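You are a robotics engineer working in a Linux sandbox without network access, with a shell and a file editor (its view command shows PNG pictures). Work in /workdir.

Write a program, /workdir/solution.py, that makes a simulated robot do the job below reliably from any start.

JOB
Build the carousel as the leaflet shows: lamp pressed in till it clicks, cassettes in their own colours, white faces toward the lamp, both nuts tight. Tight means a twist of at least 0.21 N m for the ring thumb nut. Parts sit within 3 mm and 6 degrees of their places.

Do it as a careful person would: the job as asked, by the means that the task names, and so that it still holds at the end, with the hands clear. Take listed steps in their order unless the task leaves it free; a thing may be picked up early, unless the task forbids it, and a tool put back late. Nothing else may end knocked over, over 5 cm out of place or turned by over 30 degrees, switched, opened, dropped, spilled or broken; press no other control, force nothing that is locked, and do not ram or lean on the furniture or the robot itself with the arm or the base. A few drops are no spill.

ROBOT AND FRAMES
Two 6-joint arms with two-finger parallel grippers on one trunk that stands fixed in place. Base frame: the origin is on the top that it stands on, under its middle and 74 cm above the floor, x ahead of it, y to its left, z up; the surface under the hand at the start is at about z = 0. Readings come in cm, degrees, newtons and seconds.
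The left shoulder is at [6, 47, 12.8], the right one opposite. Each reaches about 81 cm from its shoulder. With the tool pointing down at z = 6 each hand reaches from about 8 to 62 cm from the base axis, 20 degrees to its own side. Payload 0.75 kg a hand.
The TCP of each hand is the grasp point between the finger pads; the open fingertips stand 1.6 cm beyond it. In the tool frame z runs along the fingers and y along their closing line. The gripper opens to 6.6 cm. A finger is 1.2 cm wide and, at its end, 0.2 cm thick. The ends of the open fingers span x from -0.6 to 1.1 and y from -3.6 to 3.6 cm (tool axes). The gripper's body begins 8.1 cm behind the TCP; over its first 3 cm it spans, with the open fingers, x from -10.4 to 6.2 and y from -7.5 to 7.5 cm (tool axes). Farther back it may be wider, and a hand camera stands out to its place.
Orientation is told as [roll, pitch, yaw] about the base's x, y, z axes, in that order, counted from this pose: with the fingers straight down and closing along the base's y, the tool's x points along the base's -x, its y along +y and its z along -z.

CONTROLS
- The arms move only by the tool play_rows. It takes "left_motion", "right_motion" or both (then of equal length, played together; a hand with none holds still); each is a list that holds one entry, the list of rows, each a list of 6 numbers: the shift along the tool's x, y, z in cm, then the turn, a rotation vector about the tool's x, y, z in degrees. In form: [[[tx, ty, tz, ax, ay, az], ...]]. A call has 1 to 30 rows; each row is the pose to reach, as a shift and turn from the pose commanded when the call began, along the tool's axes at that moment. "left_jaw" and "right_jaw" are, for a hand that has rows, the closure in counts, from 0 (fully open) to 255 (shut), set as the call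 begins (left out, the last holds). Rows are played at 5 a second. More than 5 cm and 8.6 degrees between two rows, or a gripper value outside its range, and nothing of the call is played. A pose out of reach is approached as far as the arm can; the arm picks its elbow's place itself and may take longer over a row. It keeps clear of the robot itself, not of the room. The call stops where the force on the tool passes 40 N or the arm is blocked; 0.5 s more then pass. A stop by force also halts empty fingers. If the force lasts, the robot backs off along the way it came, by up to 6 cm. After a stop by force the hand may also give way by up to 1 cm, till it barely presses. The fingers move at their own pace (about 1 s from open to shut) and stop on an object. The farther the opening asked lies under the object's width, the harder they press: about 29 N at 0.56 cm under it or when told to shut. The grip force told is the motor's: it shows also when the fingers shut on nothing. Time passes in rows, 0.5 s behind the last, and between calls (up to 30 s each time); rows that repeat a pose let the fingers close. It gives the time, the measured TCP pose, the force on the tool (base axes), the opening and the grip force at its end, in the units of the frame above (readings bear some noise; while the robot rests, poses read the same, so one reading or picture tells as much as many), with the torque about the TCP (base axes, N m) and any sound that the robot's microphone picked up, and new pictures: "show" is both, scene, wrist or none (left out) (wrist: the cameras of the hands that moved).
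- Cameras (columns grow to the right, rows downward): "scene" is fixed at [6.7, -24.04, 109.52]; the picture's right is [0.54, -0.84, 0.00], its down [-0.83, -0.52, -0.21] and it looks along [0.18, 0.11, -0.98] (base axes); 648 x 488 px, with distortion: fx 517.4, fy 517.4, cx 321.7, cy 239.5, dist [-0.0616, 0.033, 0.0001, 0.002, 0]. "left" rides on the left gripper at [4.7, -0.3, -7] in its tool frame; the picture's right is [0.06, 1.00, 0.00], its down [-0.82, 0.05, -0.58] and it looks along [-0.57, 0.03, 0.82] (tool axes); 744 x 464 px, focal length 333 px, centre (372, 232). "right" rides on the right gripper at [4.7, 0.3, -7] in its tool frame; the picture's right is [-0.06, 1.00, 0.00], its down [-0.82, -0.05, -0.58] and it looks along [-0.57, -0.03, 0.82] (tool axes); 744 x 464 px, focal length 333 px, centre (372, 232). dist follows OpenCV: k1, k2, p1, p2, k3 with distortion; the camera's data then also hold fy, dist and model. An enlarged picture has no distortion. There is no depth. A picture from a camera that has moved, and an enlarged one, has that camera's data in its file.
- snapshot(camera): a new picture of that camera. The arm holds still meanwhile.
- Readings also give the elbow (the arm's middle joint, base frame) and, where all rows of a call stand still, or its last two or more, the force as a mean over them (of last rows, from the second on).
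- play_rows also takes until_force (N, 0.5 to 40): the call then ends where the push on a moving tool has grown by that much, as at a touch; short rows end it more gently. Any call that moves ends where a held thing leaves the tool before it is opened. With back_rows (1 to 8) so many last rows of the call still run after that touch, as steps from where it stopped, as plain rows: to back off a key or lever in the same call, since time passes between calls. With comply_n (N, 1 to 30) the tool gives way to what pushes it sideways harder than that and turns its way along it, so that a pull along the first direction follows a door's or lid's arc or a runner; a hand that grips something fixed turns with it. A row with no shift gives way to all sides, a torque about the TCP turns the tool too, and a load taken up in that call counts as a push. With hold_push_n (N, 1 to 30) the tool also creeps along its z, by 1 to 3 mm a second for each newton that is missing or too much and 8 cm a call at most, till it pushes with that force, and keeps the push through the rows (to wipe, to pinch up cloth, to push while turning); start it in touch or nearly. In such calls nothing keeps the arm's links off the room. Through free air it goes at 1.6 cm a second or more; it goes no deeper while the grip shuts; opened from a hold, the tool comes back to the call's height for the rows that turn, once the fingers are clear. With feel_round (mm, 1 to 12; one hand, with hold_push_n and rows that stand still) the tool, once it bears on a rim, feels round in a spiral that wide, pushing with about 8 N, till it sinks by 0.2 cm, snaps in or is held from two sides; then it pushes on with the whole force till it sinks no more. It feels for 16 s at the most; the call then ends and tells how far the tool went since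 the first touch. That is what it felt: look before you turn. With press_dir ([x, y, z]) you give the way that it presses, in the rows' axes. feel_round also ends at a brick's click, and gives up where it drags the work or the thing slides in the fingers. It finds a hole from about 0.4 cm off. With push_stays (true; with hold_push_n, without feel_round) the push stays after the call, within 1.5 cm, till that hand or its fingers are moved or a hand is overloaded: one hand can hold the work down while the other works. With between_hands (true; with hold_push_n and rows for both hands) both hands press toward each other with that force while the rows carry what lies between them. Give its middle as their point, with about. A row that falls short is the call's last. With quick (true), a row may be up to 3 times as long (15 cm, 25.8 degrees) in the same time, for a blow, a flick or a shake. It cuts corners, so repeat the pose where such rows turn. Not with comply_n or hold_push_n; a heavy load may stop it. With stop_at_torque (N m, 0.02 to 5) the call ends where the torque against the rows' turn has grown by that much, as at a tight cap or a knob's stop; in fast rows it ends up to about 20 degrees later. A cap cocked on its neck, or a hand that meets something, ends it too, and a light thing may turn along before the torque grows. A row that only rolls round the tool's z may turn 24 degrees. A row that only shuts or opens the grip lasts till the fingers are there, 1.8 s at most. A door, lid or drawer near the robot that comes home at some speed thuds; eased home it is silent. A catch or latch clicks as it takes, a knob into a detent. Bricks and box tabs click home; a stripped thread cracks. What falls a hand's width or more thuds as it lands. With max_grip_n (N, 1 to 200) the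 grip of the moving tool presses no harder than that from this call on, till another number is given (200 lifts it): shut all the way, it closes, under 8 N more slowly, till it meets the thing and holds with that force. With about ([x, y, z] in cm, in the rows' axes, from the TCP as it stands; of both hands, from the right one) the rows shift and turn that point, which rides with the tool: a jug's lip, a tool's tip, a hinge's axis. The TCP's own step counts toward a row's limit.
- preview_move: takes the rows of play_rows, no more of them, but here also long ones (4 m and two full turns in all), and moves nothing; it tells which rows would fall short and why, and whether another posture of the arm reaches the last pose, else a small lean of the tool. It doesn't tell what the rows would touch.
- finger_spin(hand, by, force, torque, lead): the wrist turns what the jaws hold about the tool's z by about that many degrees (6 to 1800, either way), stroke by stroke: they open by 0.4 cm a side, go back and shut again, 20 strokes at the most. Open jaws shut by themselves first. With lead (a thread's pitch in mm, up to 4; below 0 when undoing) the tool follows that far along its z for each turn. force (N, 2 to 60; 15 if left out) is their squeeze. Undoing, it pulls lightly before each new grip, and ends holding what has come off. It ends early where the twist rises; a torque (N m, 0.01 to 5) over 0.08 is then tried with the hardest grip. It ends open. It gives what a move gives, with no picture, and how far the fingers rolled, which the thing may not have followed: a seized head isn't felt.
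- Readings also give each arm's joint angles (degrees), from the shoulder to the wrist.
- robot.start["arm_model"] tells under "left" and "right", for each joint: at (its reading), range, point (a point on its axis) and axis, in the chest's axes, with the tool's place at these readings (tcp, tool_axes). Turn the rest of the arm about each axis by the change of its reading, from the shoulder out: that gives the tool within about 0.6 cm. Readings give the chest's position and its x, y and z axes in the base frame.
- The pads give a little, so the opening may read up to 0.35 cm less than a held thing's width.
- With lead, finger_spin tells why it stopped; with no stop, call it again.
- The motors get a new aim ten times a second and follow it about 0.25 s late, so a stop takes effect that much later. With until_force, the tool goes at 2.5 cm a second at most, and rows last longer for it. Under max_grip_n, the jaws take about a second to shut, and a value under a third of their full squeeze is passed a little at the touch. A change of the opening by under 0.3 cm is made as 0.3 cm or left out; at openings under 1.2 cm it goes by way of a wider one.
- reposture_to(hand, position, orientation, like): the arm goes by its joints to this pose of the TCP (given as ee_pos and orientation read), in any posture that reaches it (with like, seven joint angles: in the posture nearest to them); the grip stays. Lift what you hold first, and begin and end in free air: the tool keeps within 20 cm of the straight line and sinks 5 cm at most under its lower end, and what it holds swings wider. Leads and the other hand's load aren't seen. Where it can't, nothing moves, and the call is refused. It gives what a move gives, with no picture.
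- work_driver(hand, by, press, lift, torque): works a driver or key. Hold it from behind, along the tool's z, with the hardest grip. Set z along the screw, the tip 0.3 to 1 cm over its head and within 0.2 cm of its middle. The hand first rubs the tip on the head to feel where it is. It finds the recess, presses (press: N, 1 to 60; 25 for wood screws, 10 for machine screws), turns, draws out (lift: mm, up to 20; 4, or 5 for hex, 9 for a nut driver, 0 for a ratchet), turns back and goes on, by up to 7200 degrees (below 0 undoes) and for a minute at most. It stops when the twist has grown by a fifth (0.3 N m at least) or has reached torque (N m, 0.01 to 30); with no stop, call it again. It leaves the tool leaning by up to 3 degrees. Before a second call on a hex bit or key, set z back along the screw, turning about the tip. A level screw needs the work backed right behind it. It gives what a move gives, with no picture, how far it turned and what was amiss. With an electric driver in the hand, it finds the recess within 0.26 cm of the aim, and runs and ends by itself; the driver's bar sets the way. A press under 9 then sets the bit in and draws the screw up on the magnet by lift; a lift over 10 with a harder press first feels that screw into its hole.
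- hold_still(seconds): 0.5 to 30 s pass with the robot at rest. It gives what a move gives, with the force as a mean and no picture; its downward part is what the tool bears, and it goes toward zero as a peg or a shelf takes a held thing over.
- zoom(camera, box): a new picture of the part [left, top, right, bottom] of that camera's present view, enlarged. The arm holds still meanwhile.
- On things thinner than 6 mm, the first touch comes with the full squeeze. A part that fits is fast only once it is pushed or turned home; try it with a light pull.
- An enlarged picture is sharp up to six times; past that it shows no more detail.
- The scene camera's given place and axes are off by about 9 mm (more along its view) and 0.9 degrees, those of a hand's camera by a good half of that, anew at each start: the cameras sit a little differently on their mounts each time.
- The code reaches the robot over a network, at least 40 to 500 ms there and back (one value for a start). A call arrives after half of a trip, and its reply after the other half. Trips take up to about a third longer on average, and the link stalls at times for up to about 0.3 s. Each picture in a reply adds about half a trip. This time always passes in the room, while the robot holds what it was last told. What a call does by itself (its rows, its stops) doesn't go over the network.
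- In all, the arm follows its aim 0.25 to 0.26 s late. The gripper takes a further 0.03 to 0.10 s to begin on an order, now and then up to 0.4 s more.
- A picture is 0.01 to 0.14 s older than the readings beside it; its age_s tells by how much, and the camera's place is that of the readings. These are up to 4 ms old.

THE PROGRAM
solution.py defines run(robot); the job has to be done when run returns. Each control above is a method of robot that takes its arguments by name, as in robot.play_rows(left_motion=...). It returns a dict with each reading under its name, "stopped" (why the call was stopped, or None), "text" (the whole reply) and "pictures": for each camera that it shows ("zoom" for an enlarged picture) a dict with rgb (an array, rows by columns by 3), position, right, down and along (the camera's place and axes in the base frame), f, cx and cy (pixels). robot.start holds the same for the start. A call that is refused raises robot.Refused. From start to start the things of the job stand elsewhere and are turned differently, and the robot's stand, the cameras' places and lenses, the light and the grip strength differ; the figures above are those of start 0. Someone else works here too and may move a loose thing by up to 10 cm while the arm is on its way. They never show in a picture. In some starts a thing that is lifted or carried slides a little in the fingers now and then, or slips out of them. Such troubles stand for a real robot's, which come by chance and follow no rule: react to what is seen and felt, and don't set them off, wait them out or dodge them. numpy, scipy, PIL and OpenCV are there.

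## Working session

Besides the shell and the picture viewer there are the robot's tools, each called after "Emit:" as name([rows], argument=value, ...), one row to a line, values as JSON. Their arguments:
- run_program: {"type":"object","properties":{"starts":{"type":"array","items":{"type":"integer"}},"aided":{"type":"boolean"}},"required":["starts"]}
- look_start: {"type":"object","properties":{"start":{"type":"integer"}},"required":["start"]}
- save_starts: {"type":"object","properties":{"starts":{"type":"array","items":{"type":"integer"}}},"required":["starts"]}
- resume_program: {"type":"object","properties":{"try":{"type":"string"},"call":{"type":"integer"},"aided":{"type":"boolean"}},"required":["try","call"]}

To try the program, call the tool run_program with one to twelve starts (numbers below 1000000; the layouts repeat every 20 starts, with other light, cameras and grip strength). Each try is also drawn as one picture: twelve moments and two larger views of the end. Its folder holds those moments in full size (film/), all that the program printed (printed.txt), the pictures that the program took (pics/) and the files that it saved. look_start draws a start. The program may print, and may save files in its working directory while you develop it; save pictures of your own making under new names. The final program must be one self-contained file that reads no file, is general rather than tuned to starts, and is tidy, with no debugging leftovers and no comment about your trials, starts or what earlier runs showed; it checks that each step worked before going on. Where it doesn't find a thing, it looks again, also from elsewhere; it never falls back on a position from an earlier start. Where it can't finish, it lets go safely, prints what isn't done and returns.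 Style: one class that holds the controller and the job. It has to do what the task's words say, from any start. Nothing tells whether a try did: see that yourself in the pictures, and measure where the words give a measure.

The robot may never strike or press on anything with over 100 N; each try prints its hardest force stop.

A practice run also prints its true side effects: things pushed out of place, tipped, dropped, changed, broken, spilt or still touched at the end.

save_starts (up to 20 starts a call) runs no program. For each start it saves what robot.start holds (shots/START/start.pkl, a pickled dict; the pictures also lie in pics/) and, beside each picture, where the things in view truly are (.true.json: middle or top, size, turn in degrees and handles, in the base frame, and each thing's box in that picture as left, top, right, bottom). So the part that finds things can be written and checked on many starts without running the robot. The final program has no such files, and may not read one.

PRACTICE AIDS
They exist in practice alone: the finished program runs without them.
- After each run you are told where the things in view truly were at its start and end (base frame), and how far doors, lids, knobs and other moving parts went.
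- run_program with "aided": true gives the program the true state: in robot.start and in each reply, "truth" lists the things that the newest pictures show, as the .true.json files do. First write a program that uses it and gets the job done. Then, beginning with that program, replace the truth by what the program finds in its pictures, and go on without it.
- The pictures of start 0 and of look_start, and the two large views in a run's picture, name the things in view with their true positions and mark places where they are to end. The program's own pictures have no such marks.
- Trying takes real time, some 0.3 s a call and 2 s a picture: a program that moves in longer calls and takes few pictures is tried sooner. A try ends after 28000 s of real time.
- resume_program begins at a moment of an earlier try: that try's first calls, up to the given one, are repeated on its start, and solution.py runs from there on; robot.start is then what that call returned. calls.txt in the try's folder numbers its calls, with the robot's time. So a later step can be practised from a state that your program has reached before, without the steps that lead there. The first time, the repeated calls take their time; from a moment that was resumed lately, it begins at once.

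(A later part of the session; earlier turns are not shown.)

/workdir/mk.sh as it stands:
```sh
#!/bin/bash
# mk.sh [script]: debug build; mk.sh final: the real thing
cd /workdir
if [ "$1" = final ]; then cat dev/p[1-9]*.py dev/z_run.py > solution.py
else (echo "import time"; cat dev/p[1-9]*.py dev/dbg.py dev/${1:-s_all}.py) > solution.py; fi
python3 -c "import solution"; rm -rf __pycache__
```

```bash
cd /workdir && cat dev/p4_arm.py dev/p5_things.py dev/p6_ctrl.py
```

```text
# ---------------------------------------------------------------- the arms' kinematics

JOINTS = [0, 1, 3, 4, 5, 6]
WRIST_REACH = 58.5


def make_arm(name, start):
    """`q` are the joints as read, `aim` as commanded; `offsets` and `mount` turn readings into true poses."""
    chain, chest = start["arm_model"][name], pose(np.transpose(start["chest axes"]), start["chest position"])
    points = apply(chest, np.array(chain["point"])[JOINTS])
    home = chest @ pose(Rotation.from_matrix(np.transpose(chain["tool_axes"])).as_matrix(), chain["tcp"])
    return Record(name=name, side=np.sign(points[1, 1]), shoulder=points[1], points=points, home=home,
                  axes=unit(np.array(chain["axis"], float)[JOINTS]) @ chest[:3, :3].T,
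                  zero=np.array(chain["at"], float)[JOINTS], limits=np.array(chain["range"], float)[JOINTS],
                  wrist=apply(inv(home), points[4]), offsets=np.zeros(6), mount=None, told_mount=None, tint=np.ones(3),
                  q=None, aim=None, width=None, force=None, load=None, grip=None)


def forward(arm, q):
    """The tool's pose, how each joint nudges it (per degree), and the joints' places."""
    T, axes, points = np.eye(4), [], []
    for axis, point, angle in zip(arm.axes, arm.points, q - arm.zero):
        axes.append(T[:3, :3] @ axis)
        points.append(apply(T, point))
        R = rot(axis * angle)
        T = T @ pose(R, point - R @ point)
    T, axes, points = T @ arm.home, np.array(axes), np.array(points)
    return T, np.c_[np.radians(np.cross(axes, T[:3, 3] - points)), axes].T, points


def tool_pose(arm, q=None):
    """Where the tool truly is at these readings."""
    return forward(arm, (arm.q if q is None else q) + arm.offsets)[0]


def solve(arm, T, seed=None):
    """The joint readings that truly put the tool at T, with the elbow up and the wrist bent down; None if there are none."""
    wrist = apply(T, arm.wrist) - arm.shoulder
    if norm(wrist) > WRIST_REACH + 1.7:
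        return None
    if seed is None:
        waist = arm.zero[0] + wrap(heading(wrist) - heading(arm.points[4] - arm.shoulder)) * arm.axes[0, 2]
        seed = np.array([waist, 0, 90, 0, 90, 0])
        now, slope, _ = forward(arm, seed)
        seed[5] = rotvec(inv(now) @ T)[2] * np.sign(slope[3:, 5] @ now[:3, 2])
    q = seed + arm.offsets
    for _ in range(40):
        now, slope, _ = forward(arm, q)
        miss = gap(T, now)
        if norm(miss) < 0.003:
            q -= arm.offsets
            q[5] = wrap(q[5])
            return q if (q > arm.limits[:, 0] + 3).all() and (q < arm.limits[:, 1] - 3).all() else None
        step = np.linalg.solve(slope.T @ slope + 1e-4 * np.eye(6), slope.T @ miss)
        q += step * min(1, 25 / np.abs(step).max())
    return None


def within_reach(arm, T, pivot, reach=WRIST_REACH):
    """T, leant toward the shoulder about a pivot (in the tool's frame) as little as the arm needs."""
    point = apply(T, pivot)
    axis = unit(np.cross(point - arm.shoulder, [0, 0, 1]))
    for angle in np.arange(0, 70, 0.5):
        leant = shift(*point) @ turn(*axis * angle) @ shift(*-point) @ T
        if norm(apply(leant, arm.wrist) - arm.shoulder) <= reach:
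            break
    return leant


def slack(arm, q):
    """The middle and the half width of the band within which each joint's command leaves it at rest."""
    T, _, points = forward(arm, q)
    out = norm((points[4] - arm.shoulder)[:2])
    droop = 0.55 * T[:3, 2] @ unit((points[4] - arm.shoulder) * [1, 1, 0])
    return (np.array([0, -0.045 * (out - 13), -0.35, 0, -0.05 - droop, 0]),
            np.array([0.14, 0.4 + 0.014 * out, 0.28, 0.17, 0.27, 0.14]))


def refine(arm, q, told):
    """Joint readings, sharpened by the tool pose that is read with them."""
    now, slope, _ = forward(arm, q)
    weights = np.array([100, 100, 100, 10, 10, 10.0])
    return q + np.linalg.solve(slope.T @ (slope * weights[:, None]) + np.eye(6), slope.T @ (weights * gap(told, now)))


def hand_pose(position, facing, pitch=0.0):
    """The tool pointing down with its camera looking along the heading `facing`, then pitched that way."""
    return pose(rot((0, 0, facing)) @ rot((0, -pitch, 0)) @ DOWN, position)


def spaced(arm, aims):
    """The commands after the first, with more put between them where a row would be too long."""
    poses, out = [forward(arm, aim)[0] for aim in aims], []
    for a, b, A, B in zip(aims, aims[1:], poses, poses[1:]):
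        step = gap(B, A)
        out += list(np.linspace(a, b, 2 + int(max(norm(step[:3]) / 4.6, norm(step[3:]) / 8.3)))[1:])
    return out


# ---------------------------------------------------------------- the things: how each is found, held and placed

OPEN = 6.61
FLOOR, CLEAR_HEIGHT, LEAFLET_FOOT = 0.3, 16.0, 51.0
TABLE = np.array([[x, y, 0] for x in np.arange(8, 60, 0.6) for y in np.arange(-74, 38, 0.6)])
Trouble = RuntimeError


def round_about(radius, z, count=8):
    return polar(radius, np.arange(count) * 360 / count, z)


def upright(*heights):
    return np.array([[0, 0, z] for z in heights])


def stance(place, yaws, probes, tilt=0.5, turning=False):
    """A way to rest on the bench, with the probes that look for it; `turning` ones are tried at several yaws."""
    return Record(place=place, yaws=yaws, probes=probes, turns=np.arange(0, 180, 15) if turning else [0],
                  spread=[1, 1, 0.3 + tilt / 8, tilt, tilt, 6 if len(yaws) > 1 else 0.01])


def grasps_from_above(height, facings, pitches=(0,), leans=(0,), slides=(0,)):
    """Tool poses in a thing's frame, each with its drawback."""
    return [(shift(slide, 0, height) @ hand_pose((0, 0, 0), facing, pitch) @ turn(x=side),
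             abs(pitch) / 8 + abs(side) + abs(slide)) for facing in facings for pitch in pitches for side in leans for slide in slides]


def make_thing(name, shape, stances, grasps=(), width=0.0, gape=0.0, goals=(), entry=0.0, push=12, round_sided=True):
    """`width` is what the fingers hold and `gape` how wide they open for it; `entry` is the height of first contact."""
    return Record(name=name, shape=shape, stances=stances, grasps=grasps, width=width, gape=gape, goals=goals, entry=entry,
                  push=push, round_sided=round_sided, pose=None, stance=None, seat=None)


def make_cassette(colour):
    flat = np.array([[x, 0, 1] for x in (-4.3, -3, -1, 1, 3, 4.3)])
    beside = np.array([[x, y, 0.5] for x in (-3, 0, 3) for y in (-3, 3)] + [[-6.5, 0, 0.5], [6.5, 0, 0.5]])
    lying = [(colour, flat, 1), (colour, beside, -1)]
    stances = [stance(shift(z=FLOOR), np.arange(0, 360, 15),
                      [(colour, upright(1.8, 4, 6, 7.8, 9.9), 1), (colour, round_about(2.9, 9.5), -0.8)])]
    stances += [stance(shift(z=FLOOR + 0.6) @ turn(x=90 * side) @ shift(z=-5), np.arange(0, 360, 15), lying, 6, True)
                for side in (-1, 1)]
    grasps = grasps_from_above(9.2, (0, 180), (0, -12, 12, -24, 24), (0, -4, 4), (0, -0.6, 0.6))
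    return make_thing(colour + " cassette", cassette_model(colour), stances, grasps, 1.2, 2.5, [slot(colour)], SLOT_TOP,
                      round_sided=False)


def make_lamp():
    probes = [("brass", upright(10.2), 1), ("white", upright(9, 2.2), 0.5), ("brass", round_about(1.3, 10), -1)]
    grasps = grasps_from_above(9.6, np.arange(0, 360, 15), np.arange(0, 41, 4))
    return make_thing("lamp", lamp_model(), [stance(shift(z=0.6), [0], probes)], grasps, 1.9, 3.6,
                      [turn(z=yaw) @ shift(z=2.3) for yaw in range(0, 360, 15)], SOCKET_TOP)


def make_sleeve():
    probes = [("amber", upright(3.5, 5.5, 7.5), 1), ("black", round_about(2.15, 11.2), 1), ("black", round_about(3.2, 11), -0.5)]
    grasps = grasps_from_above(10.7, np.arange(0, 360, 15), np.arange(0, 31, 6))
    return make_thing("filter sleeve", sleeve_model(), [stance(shift(z=FLOOR), [0], probes)], grasps, 4.6, 6.2,
                      [turn(z=yaw) @ shift(z=PLATE_TOP) for yaw in range(0, 360, 15)], 2.77)


def make_ring():
    probes = [("edge", round_about(radius, z, 16), 1) for radius, z in ((8.7, 1.7), (6.58, 1.7), (2.8, 3.3))]
    probes += [("edge", round_about(7.65, 1.7, 16), -1.5), ("edge", round_about(4.7, 1.7), -0.5)]
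    grasps = grasps_from_above(2.3, (0, 180, -20, 20, 160, 200), (0, -10, 10))
    return make_thing("top ring", ring_model(), [stance(shift(z=0.9), np.arange(0, 180, 10), probes, 5)], grasps, 5.7, OPEN,
                      [turn(z=yaw) @ shift(z=POST_TOP) for yaw in (0, 180)], STUD_TOP)


def make_nut(name, side):
    probes = [("brass", upright(2.0), 1), ("white", round_about(1.0, 2.0), 0.5), ("brass", round_about(1.1, 2.0), -1.5)]
    grasps = grasps_from_above(2.05, np.arange(0, 360, 18), (0, 10, 20, 30))
    return make_thing(name, nut_model(), [stance(shift(z=FLOOR), np.arange(0, 72, 12), probes)], grasps, 2.9, 4.4,
                      [shift(PITCH_RADIUS * side, 0, POST_TOP + 0.8) @ turn(z=yaw) for yaw in range(0, 360, 15)], STUD_TOP)


def best_sweep(views, shape, poses, shifts, others=()):
    score = sweep(views, shape, poses, shifts, others)
    i, k = np.unravel_index(score.argmax(), score.shape)
    return shift(*shifts[k]) @ poses[i]


def recognise(view, thing, how, spot, reach, yaws=None):
    """Fit a thing, resting in that stance, within `reach` cm of a spot on the bench."""
    poses = [shift(*spot[:2]) @ turn(z=yaw) @ how.place for yaw in (how.yaws if yaws is None else yaws)]
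    start = best_sweep([view], thing.shape, poses, grid(reach, 0.3))
    pixels = 0.45 * view.f / norm(apply(start, thing.shape.middle) - view.pose[:3, 3])
    found = fit([view], thing.shape, start, how.spread, pixels, about=shift(*spot[:2]))
    found.stance = how
    if how.probes[0][0] in TINGES:
        found.share *= float(ramp(coloured(view, thing.shape, found.pose, how.probes[0][0]), 0.15, 0.5))
    return found


def find(thing, views, cells):
    """The best fit of a thing at any of the cells, or None."""
    best, best_support = None, 0.0
    for how in thing.stances:
        stuff, points, _ = how.probes[0]
        likely = cells[vote(views, cells, [(stuff, points.mean(0, keepdims=True), 1)]) > 0.1] if len(how.turns) > 1 else cells
        if not len(likely):
            continue
        score = np.max([vote(views, likely, [(stuff, apply(turn(z=yaw), points), weight) for stuff, points, weight in how.probes])
                        for yaw in how.turns], 0)
        for spot in likely[peaks(likely, score, 4, 2.5)]:
            box = apply(shift(*spot) @ how.place, thing.shape.points[::7])
            worth = [shows(view, project(view, box)).mean() ** 3 * view.f / norm(box[0] - view.pose[:3, 3]) for view in views]
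            fits = [recognise(views[i], thing, how, spot, 1.2) for i in np.argsort(worth)[::-1][:3] if worth[i] > 1]
            support = sum(max(0, found.share - 0.3) for found in fits)
            if support > best_support:
                best, best_support = max(fits, key=lambda found: found.share), support
            if best_support > 0.6:
                return best
    return best if best_support > 0.15 else None


def find_base(views, shape, cells, yaws):
    """The base's fit, found by the colours of its slots."""
    def probes(yaw):
        return [(colour, apply(turn(z=yaw) @ slot(colour), [[-1.2, 0, 1.2], [1.2, 0, 1.2]]), 1 / 8) for colour in SLOT_ANGLES]

    scores = np.array([vote(views, cells, probes(yaw)) for yaw in yaws])
    best = Record(pose=None, share=0.0)
    for index in peaks(cells, scores.max(0), 3, 4):
        near = [shift(*cells[index]) @ turn(z=yaws[scores[:, index].argmax()] + more) for more in (-8, -4, 0, 4, 8)]
        found = fit(views, shape, best_sweep(views, shape, near, grid(1.5, 0.3)), [2, 2, 2, 4, 4, 6], 14)
        best = max(best, found, key=lambda one: one.share)
        if best.share > 0.5:
            break
    return best


def gripper_points(opening):
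    """Points all over the fingers and the underside of the gripper, in the tool's frame."""
    fingers = [[x, side * (opening / 2 + y), z] for side in (-1, 1) for z, y, back, front in
               ((1.6, 0.25, -0.3, 0.9), (0.6, 0.65, -0.7, 1.1), (-0.5, 1.1, -1.1, 1.3), (-1.5, 1.55, -1.5, 1.5), (-4.5, 2.5, -2.7, 2.7))
               for x in (back, (back + front) / 2, front)]
    rail = [[x, y, -8.1] for x in (-2.2, 2.2) for y in np.linspace(-7.5, 7.5, 9)]
    housings = [[x, y * side, z] for x, y, z in ((5.2, 1.2, -6), (6.2, 1.2, -7.2), (-6, 2.8, -8.1), (-10.4, 2.8, -9.3))
                for side in (-1, 0, 1)]
    return np.array(fingers + rail + housings)


def distance_to(thing, T, points):
    """How far the nearest of the points lies outside the thing's bounds."""
    local, half = apply(inv(T), points) - thing.shape.middle, thing.shape.size / 2
    if thing.round_sided:
        local, half = np.c_[norm(local[:, :2]), local[:, 2]], half[1:]
    beyond = np.abs(local) - half
    return float((norm(np.maximum(beyond, 0)) + np.minimum(beyond.max(1), 0)).min())


# ---------------------------------------------------------------- the controller and the job

class Carousel:
    """Drives the robot's arms and cameras, and builds the carousel with them."""

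    def __init__(self, robot):
        self.robot = robot
        self.left, self.right = self.arms = [make_arm(name, robot.start) for name in ("left", "right")]
        self.read(robot.start)
        for arm in self.arms:
            arm.aim = arm.q + slack(arm, arm.q)[0]
        self.base = make_thing("base", base_model(), [])
        self.lamp, self.sleeve, self.ring = make_lamp(), make_sleeve(), make_ring()
        self.cassettes = [make_cassette(colour) for colour in SLOT_ANGLES]
        self.nuts = [make_nut("first nut", 1), make_nut("second nut", -1)]
        self.parts = [self.lamp, *self.cassettes, self.sleeve, self.ring, *self.nuts]
        self.scene = Record(error=np.eye(4), tint=np.ones(3))
        self.sightings, self.views, self.heard, self.reply = [], [], "", None

    # ------------------------------------------------------------ moving

    def read(self, reply):
        for arm in self.arms:
            attitude = Rotation.from_euler("xyz", reply[arm.name + "_orientation"], degrees=True).as_matrix() @ DOWN
            arm.q = refine(arm, np.array(reply[arm.name + "_joint angles"])[JOINTS], pose(attitude, reply[arm.name + "_ee_pos"]))
            arm.width, arm.force = reply[arm.name + "_width"], np.array(reply[arm.name + "_ft_force"])

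    def call(self, control, **arguments):
        reply = getattr(self.robot, control)(**arguments)
        self.read(reply)
        self.heard += reply["text"]
        return reply

    def play(self, arm, aims, opening=None, **options):
        """Play joint commands as rows; False if the call was stopped."""
        if opening is not None:
            options[arm.name + "_jaw"] = int(np.clip(round((OPEN - opening) / OPEN * 255), 0, 255))
        for first in range(0, len(aims), 20):
            origin = inv(forward(arm, arm.aim)[0])
            steps = [origin @ forward(arm, aim)[0] for aim in aims[first:first + 20]]
            options[arm.name + "_motion"] = [[[*map(float, step[:3, 3]), *map(float, rotvec(step))] for step in steps]]
            self.reply = self.call("play_rows", **options)
            arm.aim = aims[first:first + 20][-1]
            if self.reply["stopped"]:
                arm.aim = arm.q + slack(arm, arm.q)[0]
                return False
        return True

    def follow(self, arm, path, rest=0, **options):
        """Lead the joints along a path, each commanded beyond it by its friction's slack."""
        middle, half = slack(arm, arm.q)
        side, last, aims = np.clip((arm.aim - arm.q - middle) / half, -1, 1), arm.q, []
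        led = np.zeros(6, bool)
        for q in path:
            going = np.abs(q - last) > 0.05
            side, last, led = np.where(going, np.sign(q - last), side), np.where(going, q, last), led | going
            middle, half = slack(arm, q)
            aims.append(last + middle + half * side)
        start = arm.q
        done = self.play(arm, spaced(arm, [arm.aim] + aims) + aims[-1:] * rest, **options)
        if done:
            middle, half = slack(arm, arm.q)
            offset = arm.aim - arm.q - middle
            offset += 0.6 * (led & (np.abs(arm.q - start) > 0.25)) * (half * side - offset)
            arm.aim = arm.q + middle + np.clip(offset, -half, half)
        return done

    def move(self, arm, T, pace=3.0, pivot=(0, 0, 0), **options):
        """Move the tool to T so that its pivot goes in a straight line, `pace` cm a row."""
        start, path = tool_pose(arm) @ shift(*pivot), [arm.q]
        step = gap(T @ shift(*pivot), start)
        count = int(max(2, np.ceil(norm(step[:3]) / pace), np.ceil(norm(step[3:]) / 6)))
        for share in np.linspace(0, 1, count + 1)[1:]:
            path.append(solve(arm, nudge(start, step * share) @ shift(*-np.array(pivot)), path[-1]))
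            if path[-1] is None:
                raise Trouble(f"the {arm.name} arm can't reach {T[:3, 3].round()}")
        return self.follow(arm, path[1:], **options)

    def swing(self, arm, T, **options):
        """Move the tool to T by its joints, at an evenly changing height."""
        goal, start = solve(arm, T), tool_pose(arm)
        if goal is None:
            raise Trouble(f"the {arm.name} arm can't reach {T[:3, 3].round()}")
        path, count = [], int(max(2, np.abs(goal - arm.q).max() / 7.5, norm(gap(T, start)[:3]) / 3.5))
        for share in np.linspace(0, 1, count + 1)[1:]:
            q = arm.q + (goal - arm.q) * share
            between = tool_pose(arm, q)
            between[2, 3] = max(between[2, 3], start[2, 3] + (T[2, 3] - start[2, 3]) * share)
            raised = solve(arm, between, q)
            path.append(q if raised is None else raised)
        return self.follow(arm, path, **options)

    def settle(self, arm, T, point=(0, 0, 0), within=0.07, tries=6):
        """Correct the tool until a point that rides with it lies where T puts it."""
        for _ in range(tries):
            miss = gap(T @ shift(*point), tool_pose(arm) @ shift(*point))
            if norm(miss[:2]) < within and abs(miss[2]) < 3 * within and norm(miss[3:]) < 12 * within:
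                return True
            self.move(arm, T)
        return False

    def grip(self, arm, opening, **options):
        self.play(arm, [arm.aim], opening, **options)

    # ------------------------------------------------------------ looking

    def look(self, arm):
        picture = self.robot.snapshot(camera=arm.name)["pictures"][arm.name]
        view = make_view(picture)
        view.arm, view.tint, view.width = arm, arm.tint, arm.width
        arm.q = view.q = refine(arm, arm.q, view.pose @ inv(arm.told_mount))
        self.place_view(view)
        hide_fingers(view, view.tool, arm.width)
        return view

    def place_view(self, view):
        view.tool = tool_pose(view.arm, view.q)
        view.pose = view.tool @ view.arm.mount

    def look_from_above(self):
        view = make_view(self.robot.snapshot(camera="scene")["pictures"]["scene"])
        view.pose, view.tint = self.scene.error @ view.pose, self.scene.tint
        for arm in self.arms:
            T, _, joints = forward(arm, arm.q + arm.offsets)
            spine = [joints[0], joints[1], joints[2], joints[4], apply(T, [0, 0, -7])]
            for a, b in zip(spine, spine[1:]):
                hide(view, project(view, np.array([a, b])), int(3.5 * view.f / norm(b - view.pose[:3, 3])))
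        return view

    def viewpoint(self, arm, target, facing, pitch, distance):
        """A tool pose from which the clear part of the hand's picture is filled by the target."""
        T = hand_pose((0, 0, 0), facing, pitch)
        T[:3, 3] = target - apply(T, arm.mount[:3, 3] + distance * unit(np.array([-0.28, 0, 1])))
        return within_reach(arm, T, apply(inv(T), target))

    def find_fingers(self, arm):
        """See where the camera sits on its gripper."""
        self.play(arm, [arm.aim], 3.0, show="wrist")
        picture = self.reply["pictures"][arm.name]
        arm.told_mount = arm.mount = inv(forward(arm, arm.q)[0]) @ camera_pose(picture)
        for opening in (3.0, OPEN):
            self.grip(arm, opening)
            view = make_view(self.robot.snapshot(camera=arm.name)["pictures"][arm.name])
            view.pose = arm.mount
            found = fit([view], fingers_model(arm.width), np.eye(4), [0.5] * 6, 40)
            if found.share > 0.5:
                self.sightings.append(Record(arm=arm, q=None, seen=inv(view.pose) @ found.pose))
                arm.mount = shift(*-found.pose[:3, 3]) @ arm.mount

    def calibrate(self):
        """Find the joint offsets and camera mounts that best agree with all sightings of the base and the fingers."""
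        anchor = shift(*self.base.pose[:2, 3]) @ turn(z=heading(self.base.pose[:3, 0]))

        def misfit(x):
            for arm, own in zip(self.arms, x[:24].reshape(2, 12)):
                arm.offsets, arm.mount = own[:6], nudge(arm.told_mount, own[6:])
            self.base.pose = nudge(anchor, np.r_[x[24:26], 0, 0, 0, x[26]])
            misses = [x[:24] / np.tile(np.repeat([1.5, 3.0, 0.4, 0.5], 3), 2), x[24:] / 20]
            for s in self.sightings:
                if s.q is None:
                    misses.append(gap(s.arm.mount @ s.seen, np.eye(4)) / np.repeat([0.05, 0.5], 3))
                else:
                    misses.append(gap(tool_pose(s.arm, s.q) @ s.arm.mount @ s.seen, self.base.pose) / np.repeat([0.06, 0.15], 3))
            return np.concatenate(misses)

        best = least_squares(misfit, np.zeros(27), max_nfev=8)
        return np.abs(misfit(best.x)[27:]).max(initial=0)
```

```bash
cd /workdir && cat dev/p7_job.py dev/dbg.py dev/s_test.py dev/lib.py dev/show.py
```

```text
    # ------------------------------------------------------------ surveying the bench

    def park(self, arm):
        self.travel(arm, hand_pose(arm.shoulder * [1, 1, 0] + [17, -4 * arm.side, 30], 0))

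    def balance(self, view, T, owner):
        """Take a camera's colour cast from the base's grey plate."""
        pixels = project(view, apply(T, np.r_[round_about(4.2, PLATE_TOP, 24), round_about(5.4, PLATE_TOP, 24)]))
        grey = np.median(pick(view.rgb, pixels[shows(view, pixels)]), 0)
        owner.tint[:] = np.clip(grey / grey.mean(), 0.85, 1.15)
        view.maps = {}

    def sight_base(self, arm, facing, pitch, distance):
        """Look at the base from one side, and use it to calibrate the arm."""
        self.travel(arm, self.viewpoint(arm, apply(self.base.pose, [0, 0, PLATE_TOP]), facing, pitch, distance), rest=2)
        view = self.look(arm)
        found = fit([view], self.base.shape, self.base.pose, [2, 2, 2, 4, 4, 4], 14)
        if found.share < 0.6:
            found = find_base([view], self.base.shape, self.base.pose[:3, 3] + grid(14, 1), np.arange(0, 360, 10))
        if found.share > 0.45:
            self.balance(view, found.pose, arm)
            self.sightings.append(Record(arm=arm, q=view.q, seen=inv(view.pose) @ found.pose))
            self.calibrate()
        return view

    def look_round(self, arm, turned=0):
        """Pictures of the bench on an arm's side."""
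        views = []
        for azimuth, out, facing in ((25, 28, 20), (55, 42, 35), (72, 40, -40)) if arm is self.left else ((25, 30, -60), (0, 24, 0), (-25, 30, 60)):
            position = arm.shoulder * [1, 1, 0] + polar(out, -arm.side * (azimuth + turned / 4), 30)
            self.travel(arm, hand_pose(position, -arm.side * (azimuth + facing + turned), 4), rest=1)
            views.append(self.look(arm))
        return views

    def survey(self):
        for arm in self.arms:
            self.park(arm)
            self.find_fingers(arm)
        overhead = self.look_from_above()
        found = find_base([overhead], self.base.shape, TABLE[::3], np.arange(0, 360, 10))
        if found.share < 0.3:
            raise Trouble("the base was not found")
        self.base.pose = shift(*found.pose[:2, 3]) @ turn(z=heading(found.pose[:3, 0]))
        self.balance(overhead, found.pose, self.scene)
        for arm, shots in ((self.right, ((0, 0, 32), (-90, 0, 32), (-45, 20, 32), (45, 20, 32), (100, 0, 32))),
                           (self.left, ((0, 25, 38), (-50, 10, 36), (50, 10, 36)))):
            out = heading(self.base.pose[:3, 3] - arm.shoulder)
            self.views += [self.sight_base(arm, out + facing, pitch, distance) for facing, pitch, distance in shots]
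            self.views += self.look_round(arm)
            self.park(arm)
        for view in self.views:
            self.place_view(view)
        self.scene.error = shift(*(self.base.pose[:3, 3] - found.pose[:3, 3]))
        overhead.pose = self.scene.error @ overhead.pose
        self.views.append(overhead)
        for part in self.parts:
            self.locate(part, self.views)

    def locate(self, thing, views):
        """Find a thing in these views, anywhere but on the base or where its twin is."""
        free = norm(TABLE - self.base.pose[:3, 3]) > 10.5
        for nut in self.nuts:
            if thing in self.nuts and nut is not thing and nut.pose is not None:
                free &= norm(TABLE[:, :2] - nut.pose[:2, 3]) > 2.2
        found = find(thing, views, TABLE[free])
        thing.pose, thing.stance = (found.pose, found.stance) if found else (None, None)
        return found is not None

    def search(self, thing):
        """Look for a thing afresh, with each camera in turn and from more and more sides."""
        for arm in self.arms:
            self.park(arm)
        views = [self.look_from_above()]
        for turned in (0, 30, -30):
            for arm in self.arms:
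                views += self.look_round(arm, turned)
                self.park(arm)
            if self.locate(thing, views):
                return
        raise Trouble(f"the {thing.name} was not found")

    # ------------------------------------------------------------ carrying

    def lowest(self, arm):
        """The point of the hand or its load that hangs lowest, in the tool's frame."""
        return np.array([0, 0, 1.6]) if arm.load is None or arm.grip[2, 3] < 1.6 else arm.grip[:3, 3]

    def travel(self, arm, T, **options):
        """Rise above everything on the bench and swing over to T, or to above it."""
        pivot = self.lowest(arm)

        def raised(pose_):
            return within_reach(arm, shift(z=max(0, CLEAR_HEIGHT - apply(pose_, pivot)[2])) @ pose_, pivot)

        now = tool_pose(arm)
        if apply(now, pivot)[2] < CLEAR_HEIGHT - 0.8:
            self.move(arm, raised(now), pivot=pivot)
        other = self.arms[arm is self.left]
        if norm((tool_pose(other) - T)[:2, 3]) < 32 and abs(tool_pose(other)[1, 3]) < 40 or other.side * tool_pose(other)[1, 3] < 12 and other.side * T[1, 3] > -12:
            self.park(other)
        self.swing(arm, raised(T), **options)

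    def room(self, T, opening, thing):
        """How much room the gripper has at T, among the other things, above the bench and before the leaflet."""
        points = apply(T, gripper_points(opening))
        local = apply(inv(self.base.pose), points)
        posts = np.maximum(norm(np.c_[np.abs(local[:, 0]) - PITCH_RADIUS, local[:, 1]]) - 0.75, local[:, 2] - STUD_TOP)
        rooms = [distance_to(other, other.pose, points) for other in self.parts
                 if other is not thing and other.pose is not None and (other is not self.ring or other.seat is None)]
        return min(*rooms, (LEAFLET_FOOT - points[:, 0] + 0.5 * points[:, 2]).min(), 9 if thing in self.nuts else posts.min())

    def drawback(self, arm, T, opening, thing):
        """How awkward a tool pose is; infinite if the arm can't take it."""
        stretch = norm(apply(T, arm.wrist) - arm.shoulder) - WRIST_REACH
        q = solve(arm, T) if stretch < 1 else None
        if q is None or abs(q[5]) > 160:
            return np.inf
        return 2 * max(0, stretch + 1) + abs(q[5]) / 200 + 12 * max(0, 0.5 - self.room(T, opening, thing))

    def best_goal(self, arm, thing, grip, goals):
        """Of the poses that would do for a thing held thus, the least awkward, and how awkward it is."""
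        costs = [self.drawback(arm, goal @ inv(grip), thing.width + 0.8, thing) for goal in goals]
        return goals[int(np.argmin(costs))], min(costs)

    def plan(self, thing, arms):
        """The best arm and grasp for a thing, and whether it can go straight into the carousel from there."""
        options = []
        for arm in arms:
            for grasp, cost in thing.grasps:
                T = thing.pose @ grasp
                stretch = norm(apply(T, arm.wrist) - arm.shoulder) - WRIST_REACH
                if stretch < 1:
                    options.append((cost + 2 * max(0, stretch + 1), cost, arm, grasp))
        best = Record(cost=np.inf)
        for bound, cost, arm, grasp in sorted(options, key=lambda option: option[0]):
            plain = arm is self.right and (thing is self.lamp or thing is self.ring or grasp[2, 2] < -0.999)
            if bound + 4 * (not plain) >= best.cost or (thing is self.lamp and not plain):
                continue
            cost += self.drawback(arm, thing.pose @ grasp, thing.gape, thing)
            onward = 4
            if plain and cost < best.cost:
                goals = [self.base.pose @ goal for goal in thing.goals[::1 + len(thing.goals) // 10]]
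                onward = self.best_goal(arm, thing, inv(grasp), goals)[1] / 4
            if cost + onward < best.cost:
                best = Record(cost=cost + onward, arm=arm, grasp=grasp, direct=plain)
        if best.cost == np.inf:
            raise Trouble(f"the {thing.name} is out of reach")
        return best

    def inspect(self, arm, thing, T):
        """Look at a thing from above a grasp and a little to the side; False if it isn't about there."""
        aside = T[:3, 1] * np.sign(T[:3, 1] @ (arm.shoulder - T[:3, 3])) * (0 if thing.round_sided else 6)
        self.travel(arm, shift(*aside) @ T @ shift(-1.0, 0, -11), opening=OPEN, rest=1)
        view = self.look(arm)
        spot = (thing.pose @ inv(thing.stance.place))[:3, 3]
        found = recognise(view, thing, thing.stance, spot, 2.1)
        if found.share < 0.45:
            return False
        thing.pose = self.same_way(thing, found.pose)
        return True

    def same_way(self, thing, T):
        """Of the poses that look alike, the one nearest to the thing's last known pose."""
        yaws = thing.stance.yaws
        period = 1 if len(yaws) == 1 else yaws[-1] + yaws[1]
        turned = heading(T[:3, 0]) - heading(thing.pose[:3, 0])
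        return T @ turn(z=wrap(turned, period) - turned) if period < 360 else T

    def take(self, arm, thing, grasp):
        """Close in on a thing, grip it and lift it clear; False if it isn't in the hand then."""
        pivot = (0, 0, 1.6)
        self.travel(arm, shift(z=4) @ thing.pose @ grasp, opening=max(thing.gape, 3.2))
        self.move(arm, within_reach(arm, shift(z=4) @ thing.pose @ grasp, pivot, WRIST_REACH + 1), rest=1)
        found = fit([self.look(arm)], thing.shape, thing.pose, thing.stance.spread, 20)
        if found.share < 0.4 or norm(gap(found.pose, thing.pose)[:3]) > 1.5:
            return False
        thing.pose = found.pose
        T = thing.pose @ grasp
        top = apply(thing.pose, thing.shape.points)[:, 2].max()
        above = shift(z=top + 0.4 - apply(T, pivot)[2]) @ T
        self.move(arm, above, opening=thing.gape)
        self.settle(arm, above, pivot, 0.12)
        if not self.move(arm, T, 0.8, until_force=10):
            return False
        self.settle(arm, T, within=0.09, tries=3)
        self.grip(arm, 0)
        if abs(arm.width - thing.width) > 0.5:
            self.grip(arm, thing.gape)
            return False
        arm.load, arm.grip = thing, inv(tool_pose(arm)) @ thing.pose
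        arm.grip = shift(y=-apply(arm.grip, grasp[:3, 3])[1]) @ arm.grip
        self.move(arm, within_reach(arm, shift(z=2.5) @ tool_pose(arm), self.lowest(arm), WRIST_REACH + 1.3), 0.8, self.lowest(arm))
        return self.holds(arm)

    def holds(self, arm):
        if arm.load is not None and abs(arm.width - arm.load.width) > 0.6:
            arm.load.pose, arm.load = None, None
        return arm.load is not None

    def see_load(self, arm, view):
        """Measure how the thing lies in the hand."""
        if not self.holds(arm):
            return False
        found = fit([view], arm.load.shape, view.tool @ arm.grip, [0.4, 0.1, 0.4, 2, 4, 2], 25, about=view.tool)
        if found.share > 0.4:
            arm.grip = inv(view.tool) @ found.pose
        return found.share > 0.4

    def let_go(self, arm):
        thing = arm.load
        thing.pose, arm.load = tool_pose(arm) @ arm.grip, None
        self.grip(arm, min(OPEN, thing.width + 1.0))
        self.move(arm, within_reach(arm, shift(z=3.5) @ tool_pose(arm), (0, 0, 1.6), WRIST_REACH + 1.3), 1.2, (0, 0, 1.6))

    def free_spot(self):
        """A bare place on the bench that both hands reach well."""
        far = np.max([norm(TABLE[:, :2] - arm.shoulder[:2]) for arm in self.arms], 0)
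        cells = TABLE[(far < 54) & (TABLE[:, 0] > 12)]
        disc = np.r_[round_about(1, 0), round_about(2.4, 0, 16), round_about(3.6, 0, 24)]
        cost = 20 * vote(self.views, cells, [("edge", disc, 1)]) + np.max([norm(cells - arm.shoulder) for arm in self.arms], 0) / 4
        for other in self.parts + [self.base]:
            if other.pose is not None and all(other is not arm.load for arm in self.arms):
                cost += 3 * np.maximum(0, 6 + other.shape.size[0] / 2 - norm(cells[:, :2] - other.pose[:2, 3]))
        return cells[cost.argmin()]

    def set_down(self, arm):
        """Stand the thing in the hand on a free spot."""
        thing, spot = arm.load, self.free_spot()
        goal, _ = self.best_goal(arm, thing, arm.grip, [shift(*spot) @ turn(z=yaw) for yaw in range(0, 360, 30)])
        self.travel(arm, goal @ inv(arm.grip))
        self.move(arm, shift(z=3) @ goal @ inv(arm.grip), pivot=self.lowest(arm), rest=1)
        if not self.see_load(arm, self.look(arm)) and arm.load is None:
            return
        self.move(arm, shift(z=0.8) @ goal @ inv(arm.grip), 1.0)
        self.settle(arm, shift(z=0.8) @ goal @ inv(arm.grip), within=0.15, tries=2)
        self.move(arm, shift(z=-0.6) @ goal @ inv(arm.grip), 0.15, until_force=4)
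        self.let_go(arm)
        thing.stance = thing.stances[0]

    def fetch(self, thing):
        """Get a thing into the right hand, by way of a free spot if need be."""
        for _ in range(8):
            if thing.pose is None:
                self.search(thing)
            plan = self.plan(thing, self.arms)
            if not self.inspect(plan.arm, thing, thing.pose @ plan.grasp):
                thing.pose = None
                continue
            plan = self.plan(thing, [plan.arm])
            if self.take(plan.arm, thing, plan.grasp):
                if plan.direct:
                    return
                self.set_down(plan.arm)
        raise Trouble(f"the {thing.name} could not be picked up")

    # ------------------------------------------------------------ putting parts in

    def see_base(self, view):
        """Measure where the base stands; False if it isn't about where it was."""
        others = [(part.shape, self.base.pose @ part.seat) for part in self.parts if part.seat is not None]
        if view.arm.load is not None:
            others.append((view.arm.load.shape, view.tool @ view.arm.grip))
        found = fit([view], self.base.shape, self.base.pose, [1, 1, 1, 1, 1, 3], 12, others)
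        if found.share > 0.4:
            self.base.pose = found.pose
            for part in self.parts:
                if part.seat is not None:
                    part.pose = found.pose @ part.seat
        return found.share > 0.4

    def bring_over(self, thing, goal, height):
        """Hold the thing in the right hand exactly over its place, its foot at this height."""
        arm = self.right

        def target(z):
            return self.base.pose @ shift(z=z - goal[2, 3]) @ goal @ inv(arm.grip)

        self.travel(arm, target(CLEAR_HEIGHT), rest=1)
        for z in ([13] if height < 11 else []) + [height + 0.8, height]:
            view = self.look(arm)
            if not self.see_load(arm, view) or not self.see_base(view):
                return False
            T = within_reach(arm, target(z), arm.grip[:3, 3], WRIST_REACH + 1)
            self.move(arm, T, 2.0, arm.grip[:3, 3], rest=int(z > height))
        self.settle(arm, T, arm.grip[:3, 3])
        return True

    def lower(self, thing, goal):
        """Lower the thing into its place; how far above it the thing stays."""
        arm = self.right
        self.move(arm, self.base.pose @ shift(z=-0.25) @ goal @ inv(arm.grip), 0.3, until_force=thing.push)
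        return (inv(self.base.pose) @ tool_pose(arm) @ arm.grip)[2, 3] - goal[2, 3]

    def insert(self, thing):
        arm = self.right
        for _ in range(5):
            if not self.holds(arm):
                self.fetch(thing)
            goal = inv(self.base.pose) @ self.best_goal(arm, thing, arm.grip, [self.base.pose @ goal for goal in thing.goals])[0]
            if self.bring_over(thing, goal, thing.entry + 0.35) and self.lower(thing, goal) < 0.4:
                self.let_go(arm)
                thing.seat = goal
                return
        raise Trouble(f"the {thing.name} would not go in")


# ---- development hooks
import pickle, traceback, inspect as _inspect
EVENTS, LINES, CLOCK = [], [], [0, 0]
def note(*a):
    LINES.append('%4d %6.1f ' % tuple(CLOCK) + ' '.join(np.array2string(x, precision=2, suppress_small=True, max_line_width=200) if isinstance(x, np.ndarray) else '%.2f' % x if isinstance(x, float) else str(x) for x in a))
class Spy:
    def __init__(s, robot): s.r = robot; s.start = robot.start; s.Refused = robot.Refused
    def __getattr__(s, name):
        def f(**k):
            r = getattr(s.r, name)(**k); CLOCK[0] += 1; CLOCK[1] = r.get('clock', CLOCK[1])
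            known = ('clock', 'left', 'right', 'chest')
            extra = [l for l in r['text'].split('\n') if l and not l.startswith(known)]
            if name not in ('snapshot', 'zoom') and (r['stopped'] or extra or name != 'play_rows'): note('   <', name, r['stopped'], ' | '.join(extra)[:400])
            return r
        return f
_make_view, _fit, VIEWS = make_view, fit, []
def make_view(p):
    v = _make_view(p); v.id = len(VIEWS); VIEWS.append(Record(jpg=cv2.imencode('.png', v.rgb.astype(np.uint8))[1], call=CLOCK[0], live=v)); return v
JOB = []
def fit(views, shape, start, *a, **k):
    r = _fit(views, shape, start, *a, **k)
    name = next((t.name for t in JOB[0].parts + [JOB[0].base] if t.shape is shape), 'fingers')
    who = _inspect.stack(0)[1].function
    EVENTS.append((views[0].id, name, who, start, r.pose, r.share, views[0].pose))
    if who not in ('recognise', 'find_fingers', 'sight_base', 'find_base') or _inspect.stack(0)[2].function == 'inspect': note('   fit', who, 'v%d' % views[0].id, name, r.share, gap(r.pose, start))
    return r
def spy_on(name):
    f = getattr(Carousel, name)
    def g(s, *a, **k):
        r = f(s, *a, **k)
        d = [x.name for x in a if hasattr(x, 'name')]
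        if name == 'plan': note(name, *d, r.arm.name, r.direct, r.cost, 'grasp', r.grasp[:3, 3], 'tilt', 180 - lean(r.grasp))
        elif name == 'settle':
            pt = a[2] if len(a) > 2 else (0, 0, 0); note('   settle', r, gap(a[1] @ shift(*pt), tool_pose(a[0]) @ shift(*pt)))
        elif name == 'locate': note(name, *d, r and a[0].pose[:3, 3], r and heading(a[0].pose[:3, 0]), r and lean(a[0].pose))
        elif name == 'calibrate': note(name, r, s.left.offsets, s.right.offsets)
        elif name == 'grip': note('   grip', a[1], '->', a[0].width)
        elif name == 'see_load': note('   load', r, *([a[0].grip[:3, 3], rotvec(a[0].grip)] if r else []), a[0].width)
        else: note(name, *d, r, 'F', s.right.force)
        return r
    setattr(Carousel, name, g)
for _n in 'plan settle locate calibrate grip see_load inspect take set_down bring_over lower insert search free_spot press_home screw verify stand_up'.split():
    if hasattr(Carousel, _n): spy_on(_n)
def run(robot):
    t0 = time.time(); job = Carousel(Spy(robot)); JOB.append(job)
    try: script(job)
    except Exception: note(traceback.format_exc()[-700:]); print(LINES[-1])
    note('real', time.time() - t0)
    open('log.txt', 'w').write('\n'.join(LINES) + '\n')
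    for v in VIEWS:
        l = v.live; v.data = dict(f=l.f, centre=l.centre, size=l.size, pose=l.pose, tint=l.tint, hidden=cv2.imencode('.png', l.hidden)[1], tool=getattr(l, 'tool', None), arm=getattr(getattr(l, 'arm', None), 'name', 'scene'), q=getattr(l, 'q', None)); v.live = None
    pickle.dump((VIEWS, EVENTS, [v.id for v in job.views], job.base.pose, [(a.offsets, a.mount) for a in job.arms]), open('dbg.pkl', 'wb'))
def script(job):
    job.survey()
    for c in (job.cassettes[1], job.cassettes[0]): job.insert(c)
    job.fetch(job.lamp)
    job.travel(job.right, hand_pose((22,-8,24),60,10))
    job.see_load(job.right, job.look(job.right))
    for f,p in ((-90,45),(-60,55)):
        job.swing(job.left, hand_pose((18,14,18),f,p),rest=2); job.look(job.left)
import os,pickle,sys,json,glob,time
_d=os.path.dirname(os.path.abspath(__file__))
sys.path.insert(0,os.path.dirname(_d))
open('/tmp/all.py','w').write(''.join(open(_f).read() for _f in sorted(glob.glob(_d+'/p[0-9]*.py'))));exec(compile(open('/tmp/all.py').read(),'/tmp/all.py','exec'))
from mont import mont
np.set_printoptions(precision=2,suppress=True,linewidth=170)
def draw(view,items,scale=1,others=(),img=None,mask=False):
    im=cv2.resize(view.rgb.astype(np.uint8)[:,:,::-1],None,fx=scale,fy=scale,interpolation=cv2.INTER_CUBIC) if img is None else img
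    if mask: im[cv2.resize(view.hidden,im.shape[1::-1])>0,2]=120
    for shape,T in items:
        e=visible_edges(view,shape,T,others,3000)
        if not len(e.points): continue
        m,s,_=match(scan(e,4),T,0.9)
        for p,mm,ss in zip(e.pixels,m,s):
            q=(p+0.5)*scale-0.5
            cv2.circle(im,(int(q[0]*8),int(q[1]*8)),6,(0,255,0) if ss>0.5 and abs(mm)<1.2 else (255,0,255),-1,cv2.LINE_AA,3)
    return im
def truth(s):
    th=[]
    for f in sorted(glob.glob(f'{_d}/../shots/{s%20}/pics/*.true.json')):
        for t in json.load(open(f))['things']:
            if all(x['name']!=t['name'] or x['centre']!=t['centre'] for x in th): th.append(t)
    return th
def at(t): return shift(t['centre'][0],t['centre'][1],t['foot_top_z'][0])@turn(z=t['yaw'])
THINGS={t.name:t for t in [make_lamp(),make_sleeve(),make_ring(),make_nut('first nut',1),make_nut('second nut',-1),make_thing('base',base_model(),[])]+[make_cassette(c) for c in SLOT_ANGLES]}
def rundir(r): return sorted(glob.glob(f'{_d}/../runs/{int(r):03d}_*'))[0]
def load(r):
    V,E,ids,B,cal=pickle.load(open(rundir(r)+'/dbg.pkl','rb'))
    def view(i):
        d=dict(V[i].data);d['hidden']=cv2.imdecode(d['hidden'],0);return Record(rgb=cv2.imdecode(V[i].jpg,1).astype(np.float32),maps={},id=i,**d)
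    return Record(view=view,events=E,survey=ids,base=B,cal=cal,n=len(V),calls=[v.call for v in V])
# show.py run cols scale id id ...   (overlay of the last fits in those views; id with r = raw; CROP=x0,y0,x1,y1)
from lib import *
R=load(sys.argv[1]);ims=[];sc=float(sys.argv[3]);crop=os.environ.get('CROP')
for a in sys.argv[4:]:
    i=int(a.rstrip('r'));v=R.view(i);last={}
    for e in R.events:
        if e[0]==i and e[1] in THINGS and (e[1] not in last or e[5]>last[e[1]][5] or e[2]!='recognise'): last[e[1]]=e
    im=draw(v,[] if a[-1]=='r' else [(THINGS[n].shape,v.pose@inv(e[6])@e[4]) for n,e in last.items()],max(sc,1))
    if crop: x0,y0,x1,y1=(int(int(c)*max(sc,1)) for c in crop.split(','));im=im[y0:y1,x0:x1].copy()
    ims.append(im)
mont(ims,'v/a.jpg',int(sys.argv[2]),min(sc,1),sys.argv[4:])
```

```bash
cd /workdir && ./mk.sh s_test && cat mont.py
```

```text
import sys,cv2,numpy as np
def mont(files,out,cols=2,scale=1.0,labels=None):
    ims=[cv2.imread(f) if isinstance(f,str) else f for f in files]
    ims=[cv2.resize(i,None,fx=scale,fy=scale,interpolation=cv2.INTER_AREA if scale<1 else cv2.INTER_CUBIC) for i in ims]
    h=max(i.shape[0] for i in ims);w=max(i.shape[1] for i in ims)
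    rows=(len(ims)+cols-1)//cols
    M=np.zeros((rows*h,cols*w,3),np.uint8)
    for k,i in enumerate(ims):
        r,c=divmod(k,cols);M[r*h:r*h+i.shape[0],c*w:c*w+i.shape[1]]=i
        lab=labels[k] if labels else (files[k].split('/')[-1][:-4] if isinstance(files[k],str) else '')
        cv2.putText(M,str(lab),(c*w+3,r*h+14),0,0.45,(0,0,0),3);cv2.putText(M,str(lab),(c*w+3,r*h+14),0,0.45,(0,255,255),1)
    cv2.imwrite(out,M,[cv2.IMWRITE_JPEG_QUALITY,90] if out.endswith('jpg') else [])
if __name__=='__main__':
    mont(sys.argv[4:],sys.argv[1],int(sys.argv[2]),float(sys.argv[3]))
```

Emit:
run_program(starts=[0])

```text
start 0: the program ran to its end; ended at 323 s after 189 calls; force stops 0; side effects: none; picture: runs/011_start0/film.png
truly, at the start (base frame, cm): carousel base middle [28.3, -21.0, 7.2], turned 76.0 degrees; red strip cassette middle [30.0, 11.0, 5.5], turned 65.0 degrees; orange strip cassette middle [44.8, -51.0, 5.5], turned -90.0 degrees; yellow strip cassette middle [37.0, 10.0, 5.5], turned -54.0 degrees; green strip cassette middle [44.8, -39.0, 5.5], turned -90.0 degrees; teal strip cassette middle [48.3, -42.0, 5.5], turned 88.0 degrees; blue strip cassette middle [24.8, 16.3, 5.5], turned 7.0 degrees; purple strip cassette middle [44.8, -45.0, 5.5], turned -90.0 degrees; brown strip cassette middle [30.3, 15.8, 5.5], turned 98.0 degrees; filter sleeve middle [37.6, 0.5, 6.1], turned 157.0 degrees; carousel top ring middle [30.5, -54.4, 2.4], turned 143.0 degrees; arc lamp middle [43.5, 0.0, 5.7], turned -90.0 degrees; ring thumb nut middle [45.3, 13.8, 1.4], turned 65.0 degrees; ring thumb nut middle [22.2, 9.2, 1.4], turned 16.0 degrees; lamp tray middle [35.0, 6.0, 1.1], turned -90.0 degrees; teal test t-shirt middle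 [50.0, 35.6, 2.8], its own corners (two of the hem, then the upper outer ends) [[56.3, 33.8, 0.2], [53.4, 42.5, 0.2], [50.4, 45.2, 0.1], [54.4, 27.4, 0.1]], the middle of its top edge [40.0, 37.7, 0.2], 20% lying open
truly, at the end (base frame, cm): carousel base middle [28.3, -21.0, 7.2], turned 76.0 degrees; red strip cassette middle [30.0, 11.0, 5.5], turned 65.0 degrees; orange strip cassette middle [44.8, -51.0, 5.5], turned -90.0 degrees; yellow strip cassette middle [37.0, 10.0, 5.5], turned -54.0 degrees; green strip cassette middle [44.8, -39.0, 5.5], turned -90.0 degrees; teal strip cassette middle [48.3, -42.0, 5.5], turned 88.0 degrees; blue strip cassette middle [24.8, 16.3, 5.5], turned 7.0 degrees; purple strip cassette middle [44.8, -45.0, 5.5], turned -90.0 degrees; brown strip cassette middle [30.3, 15.8, 5.5], turned 98.0 degrees; filter sleeve middle [37.6, 0.5, 6.1], turned 157.0 degrees; carousel top ring middle [30.5, -54.4, 2.4], turned 143.0 degrees; arc lamp middle [43.5, 0.0, 5.7], turned -90.0 degrees; ring thumb nut middle [45.3, 13.8, 1.4], turned 65.0 degrees; ring thumb nut middle [22.2, 9.2, 1.4], turned 16.0 degrees; ring tray middle [35.0, -48.0, 1.1], turned -90.0 degrees; black coupling middle [51.5, -47.3, 0.9], turned 148.0 degrees
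 189  322.8 Traceback (most recent call last):
  File "solution.py", line 1287, in run
    try: script(job)
         ~~~~~~^^^^^
  File "solution.py", line 1296, in script
    for c in (job.cassettes[1], job.cassettes[0]): job.insert(c)
                                                   ~~~~~~~~~~^^^
  File "solution.py", line 1271, in g
    r = f(s, *a, **k)
  File "solution.py", line 1233, in insert
    self.fetch(thing)
    ~~~~~~~~~~^^^^^^^
  File "solution.py", line 1189, in fetch
    raise Trouble(f"the {thing.name} could not be picked up")
RuntimeError: the purple cassette could not be picked up
```

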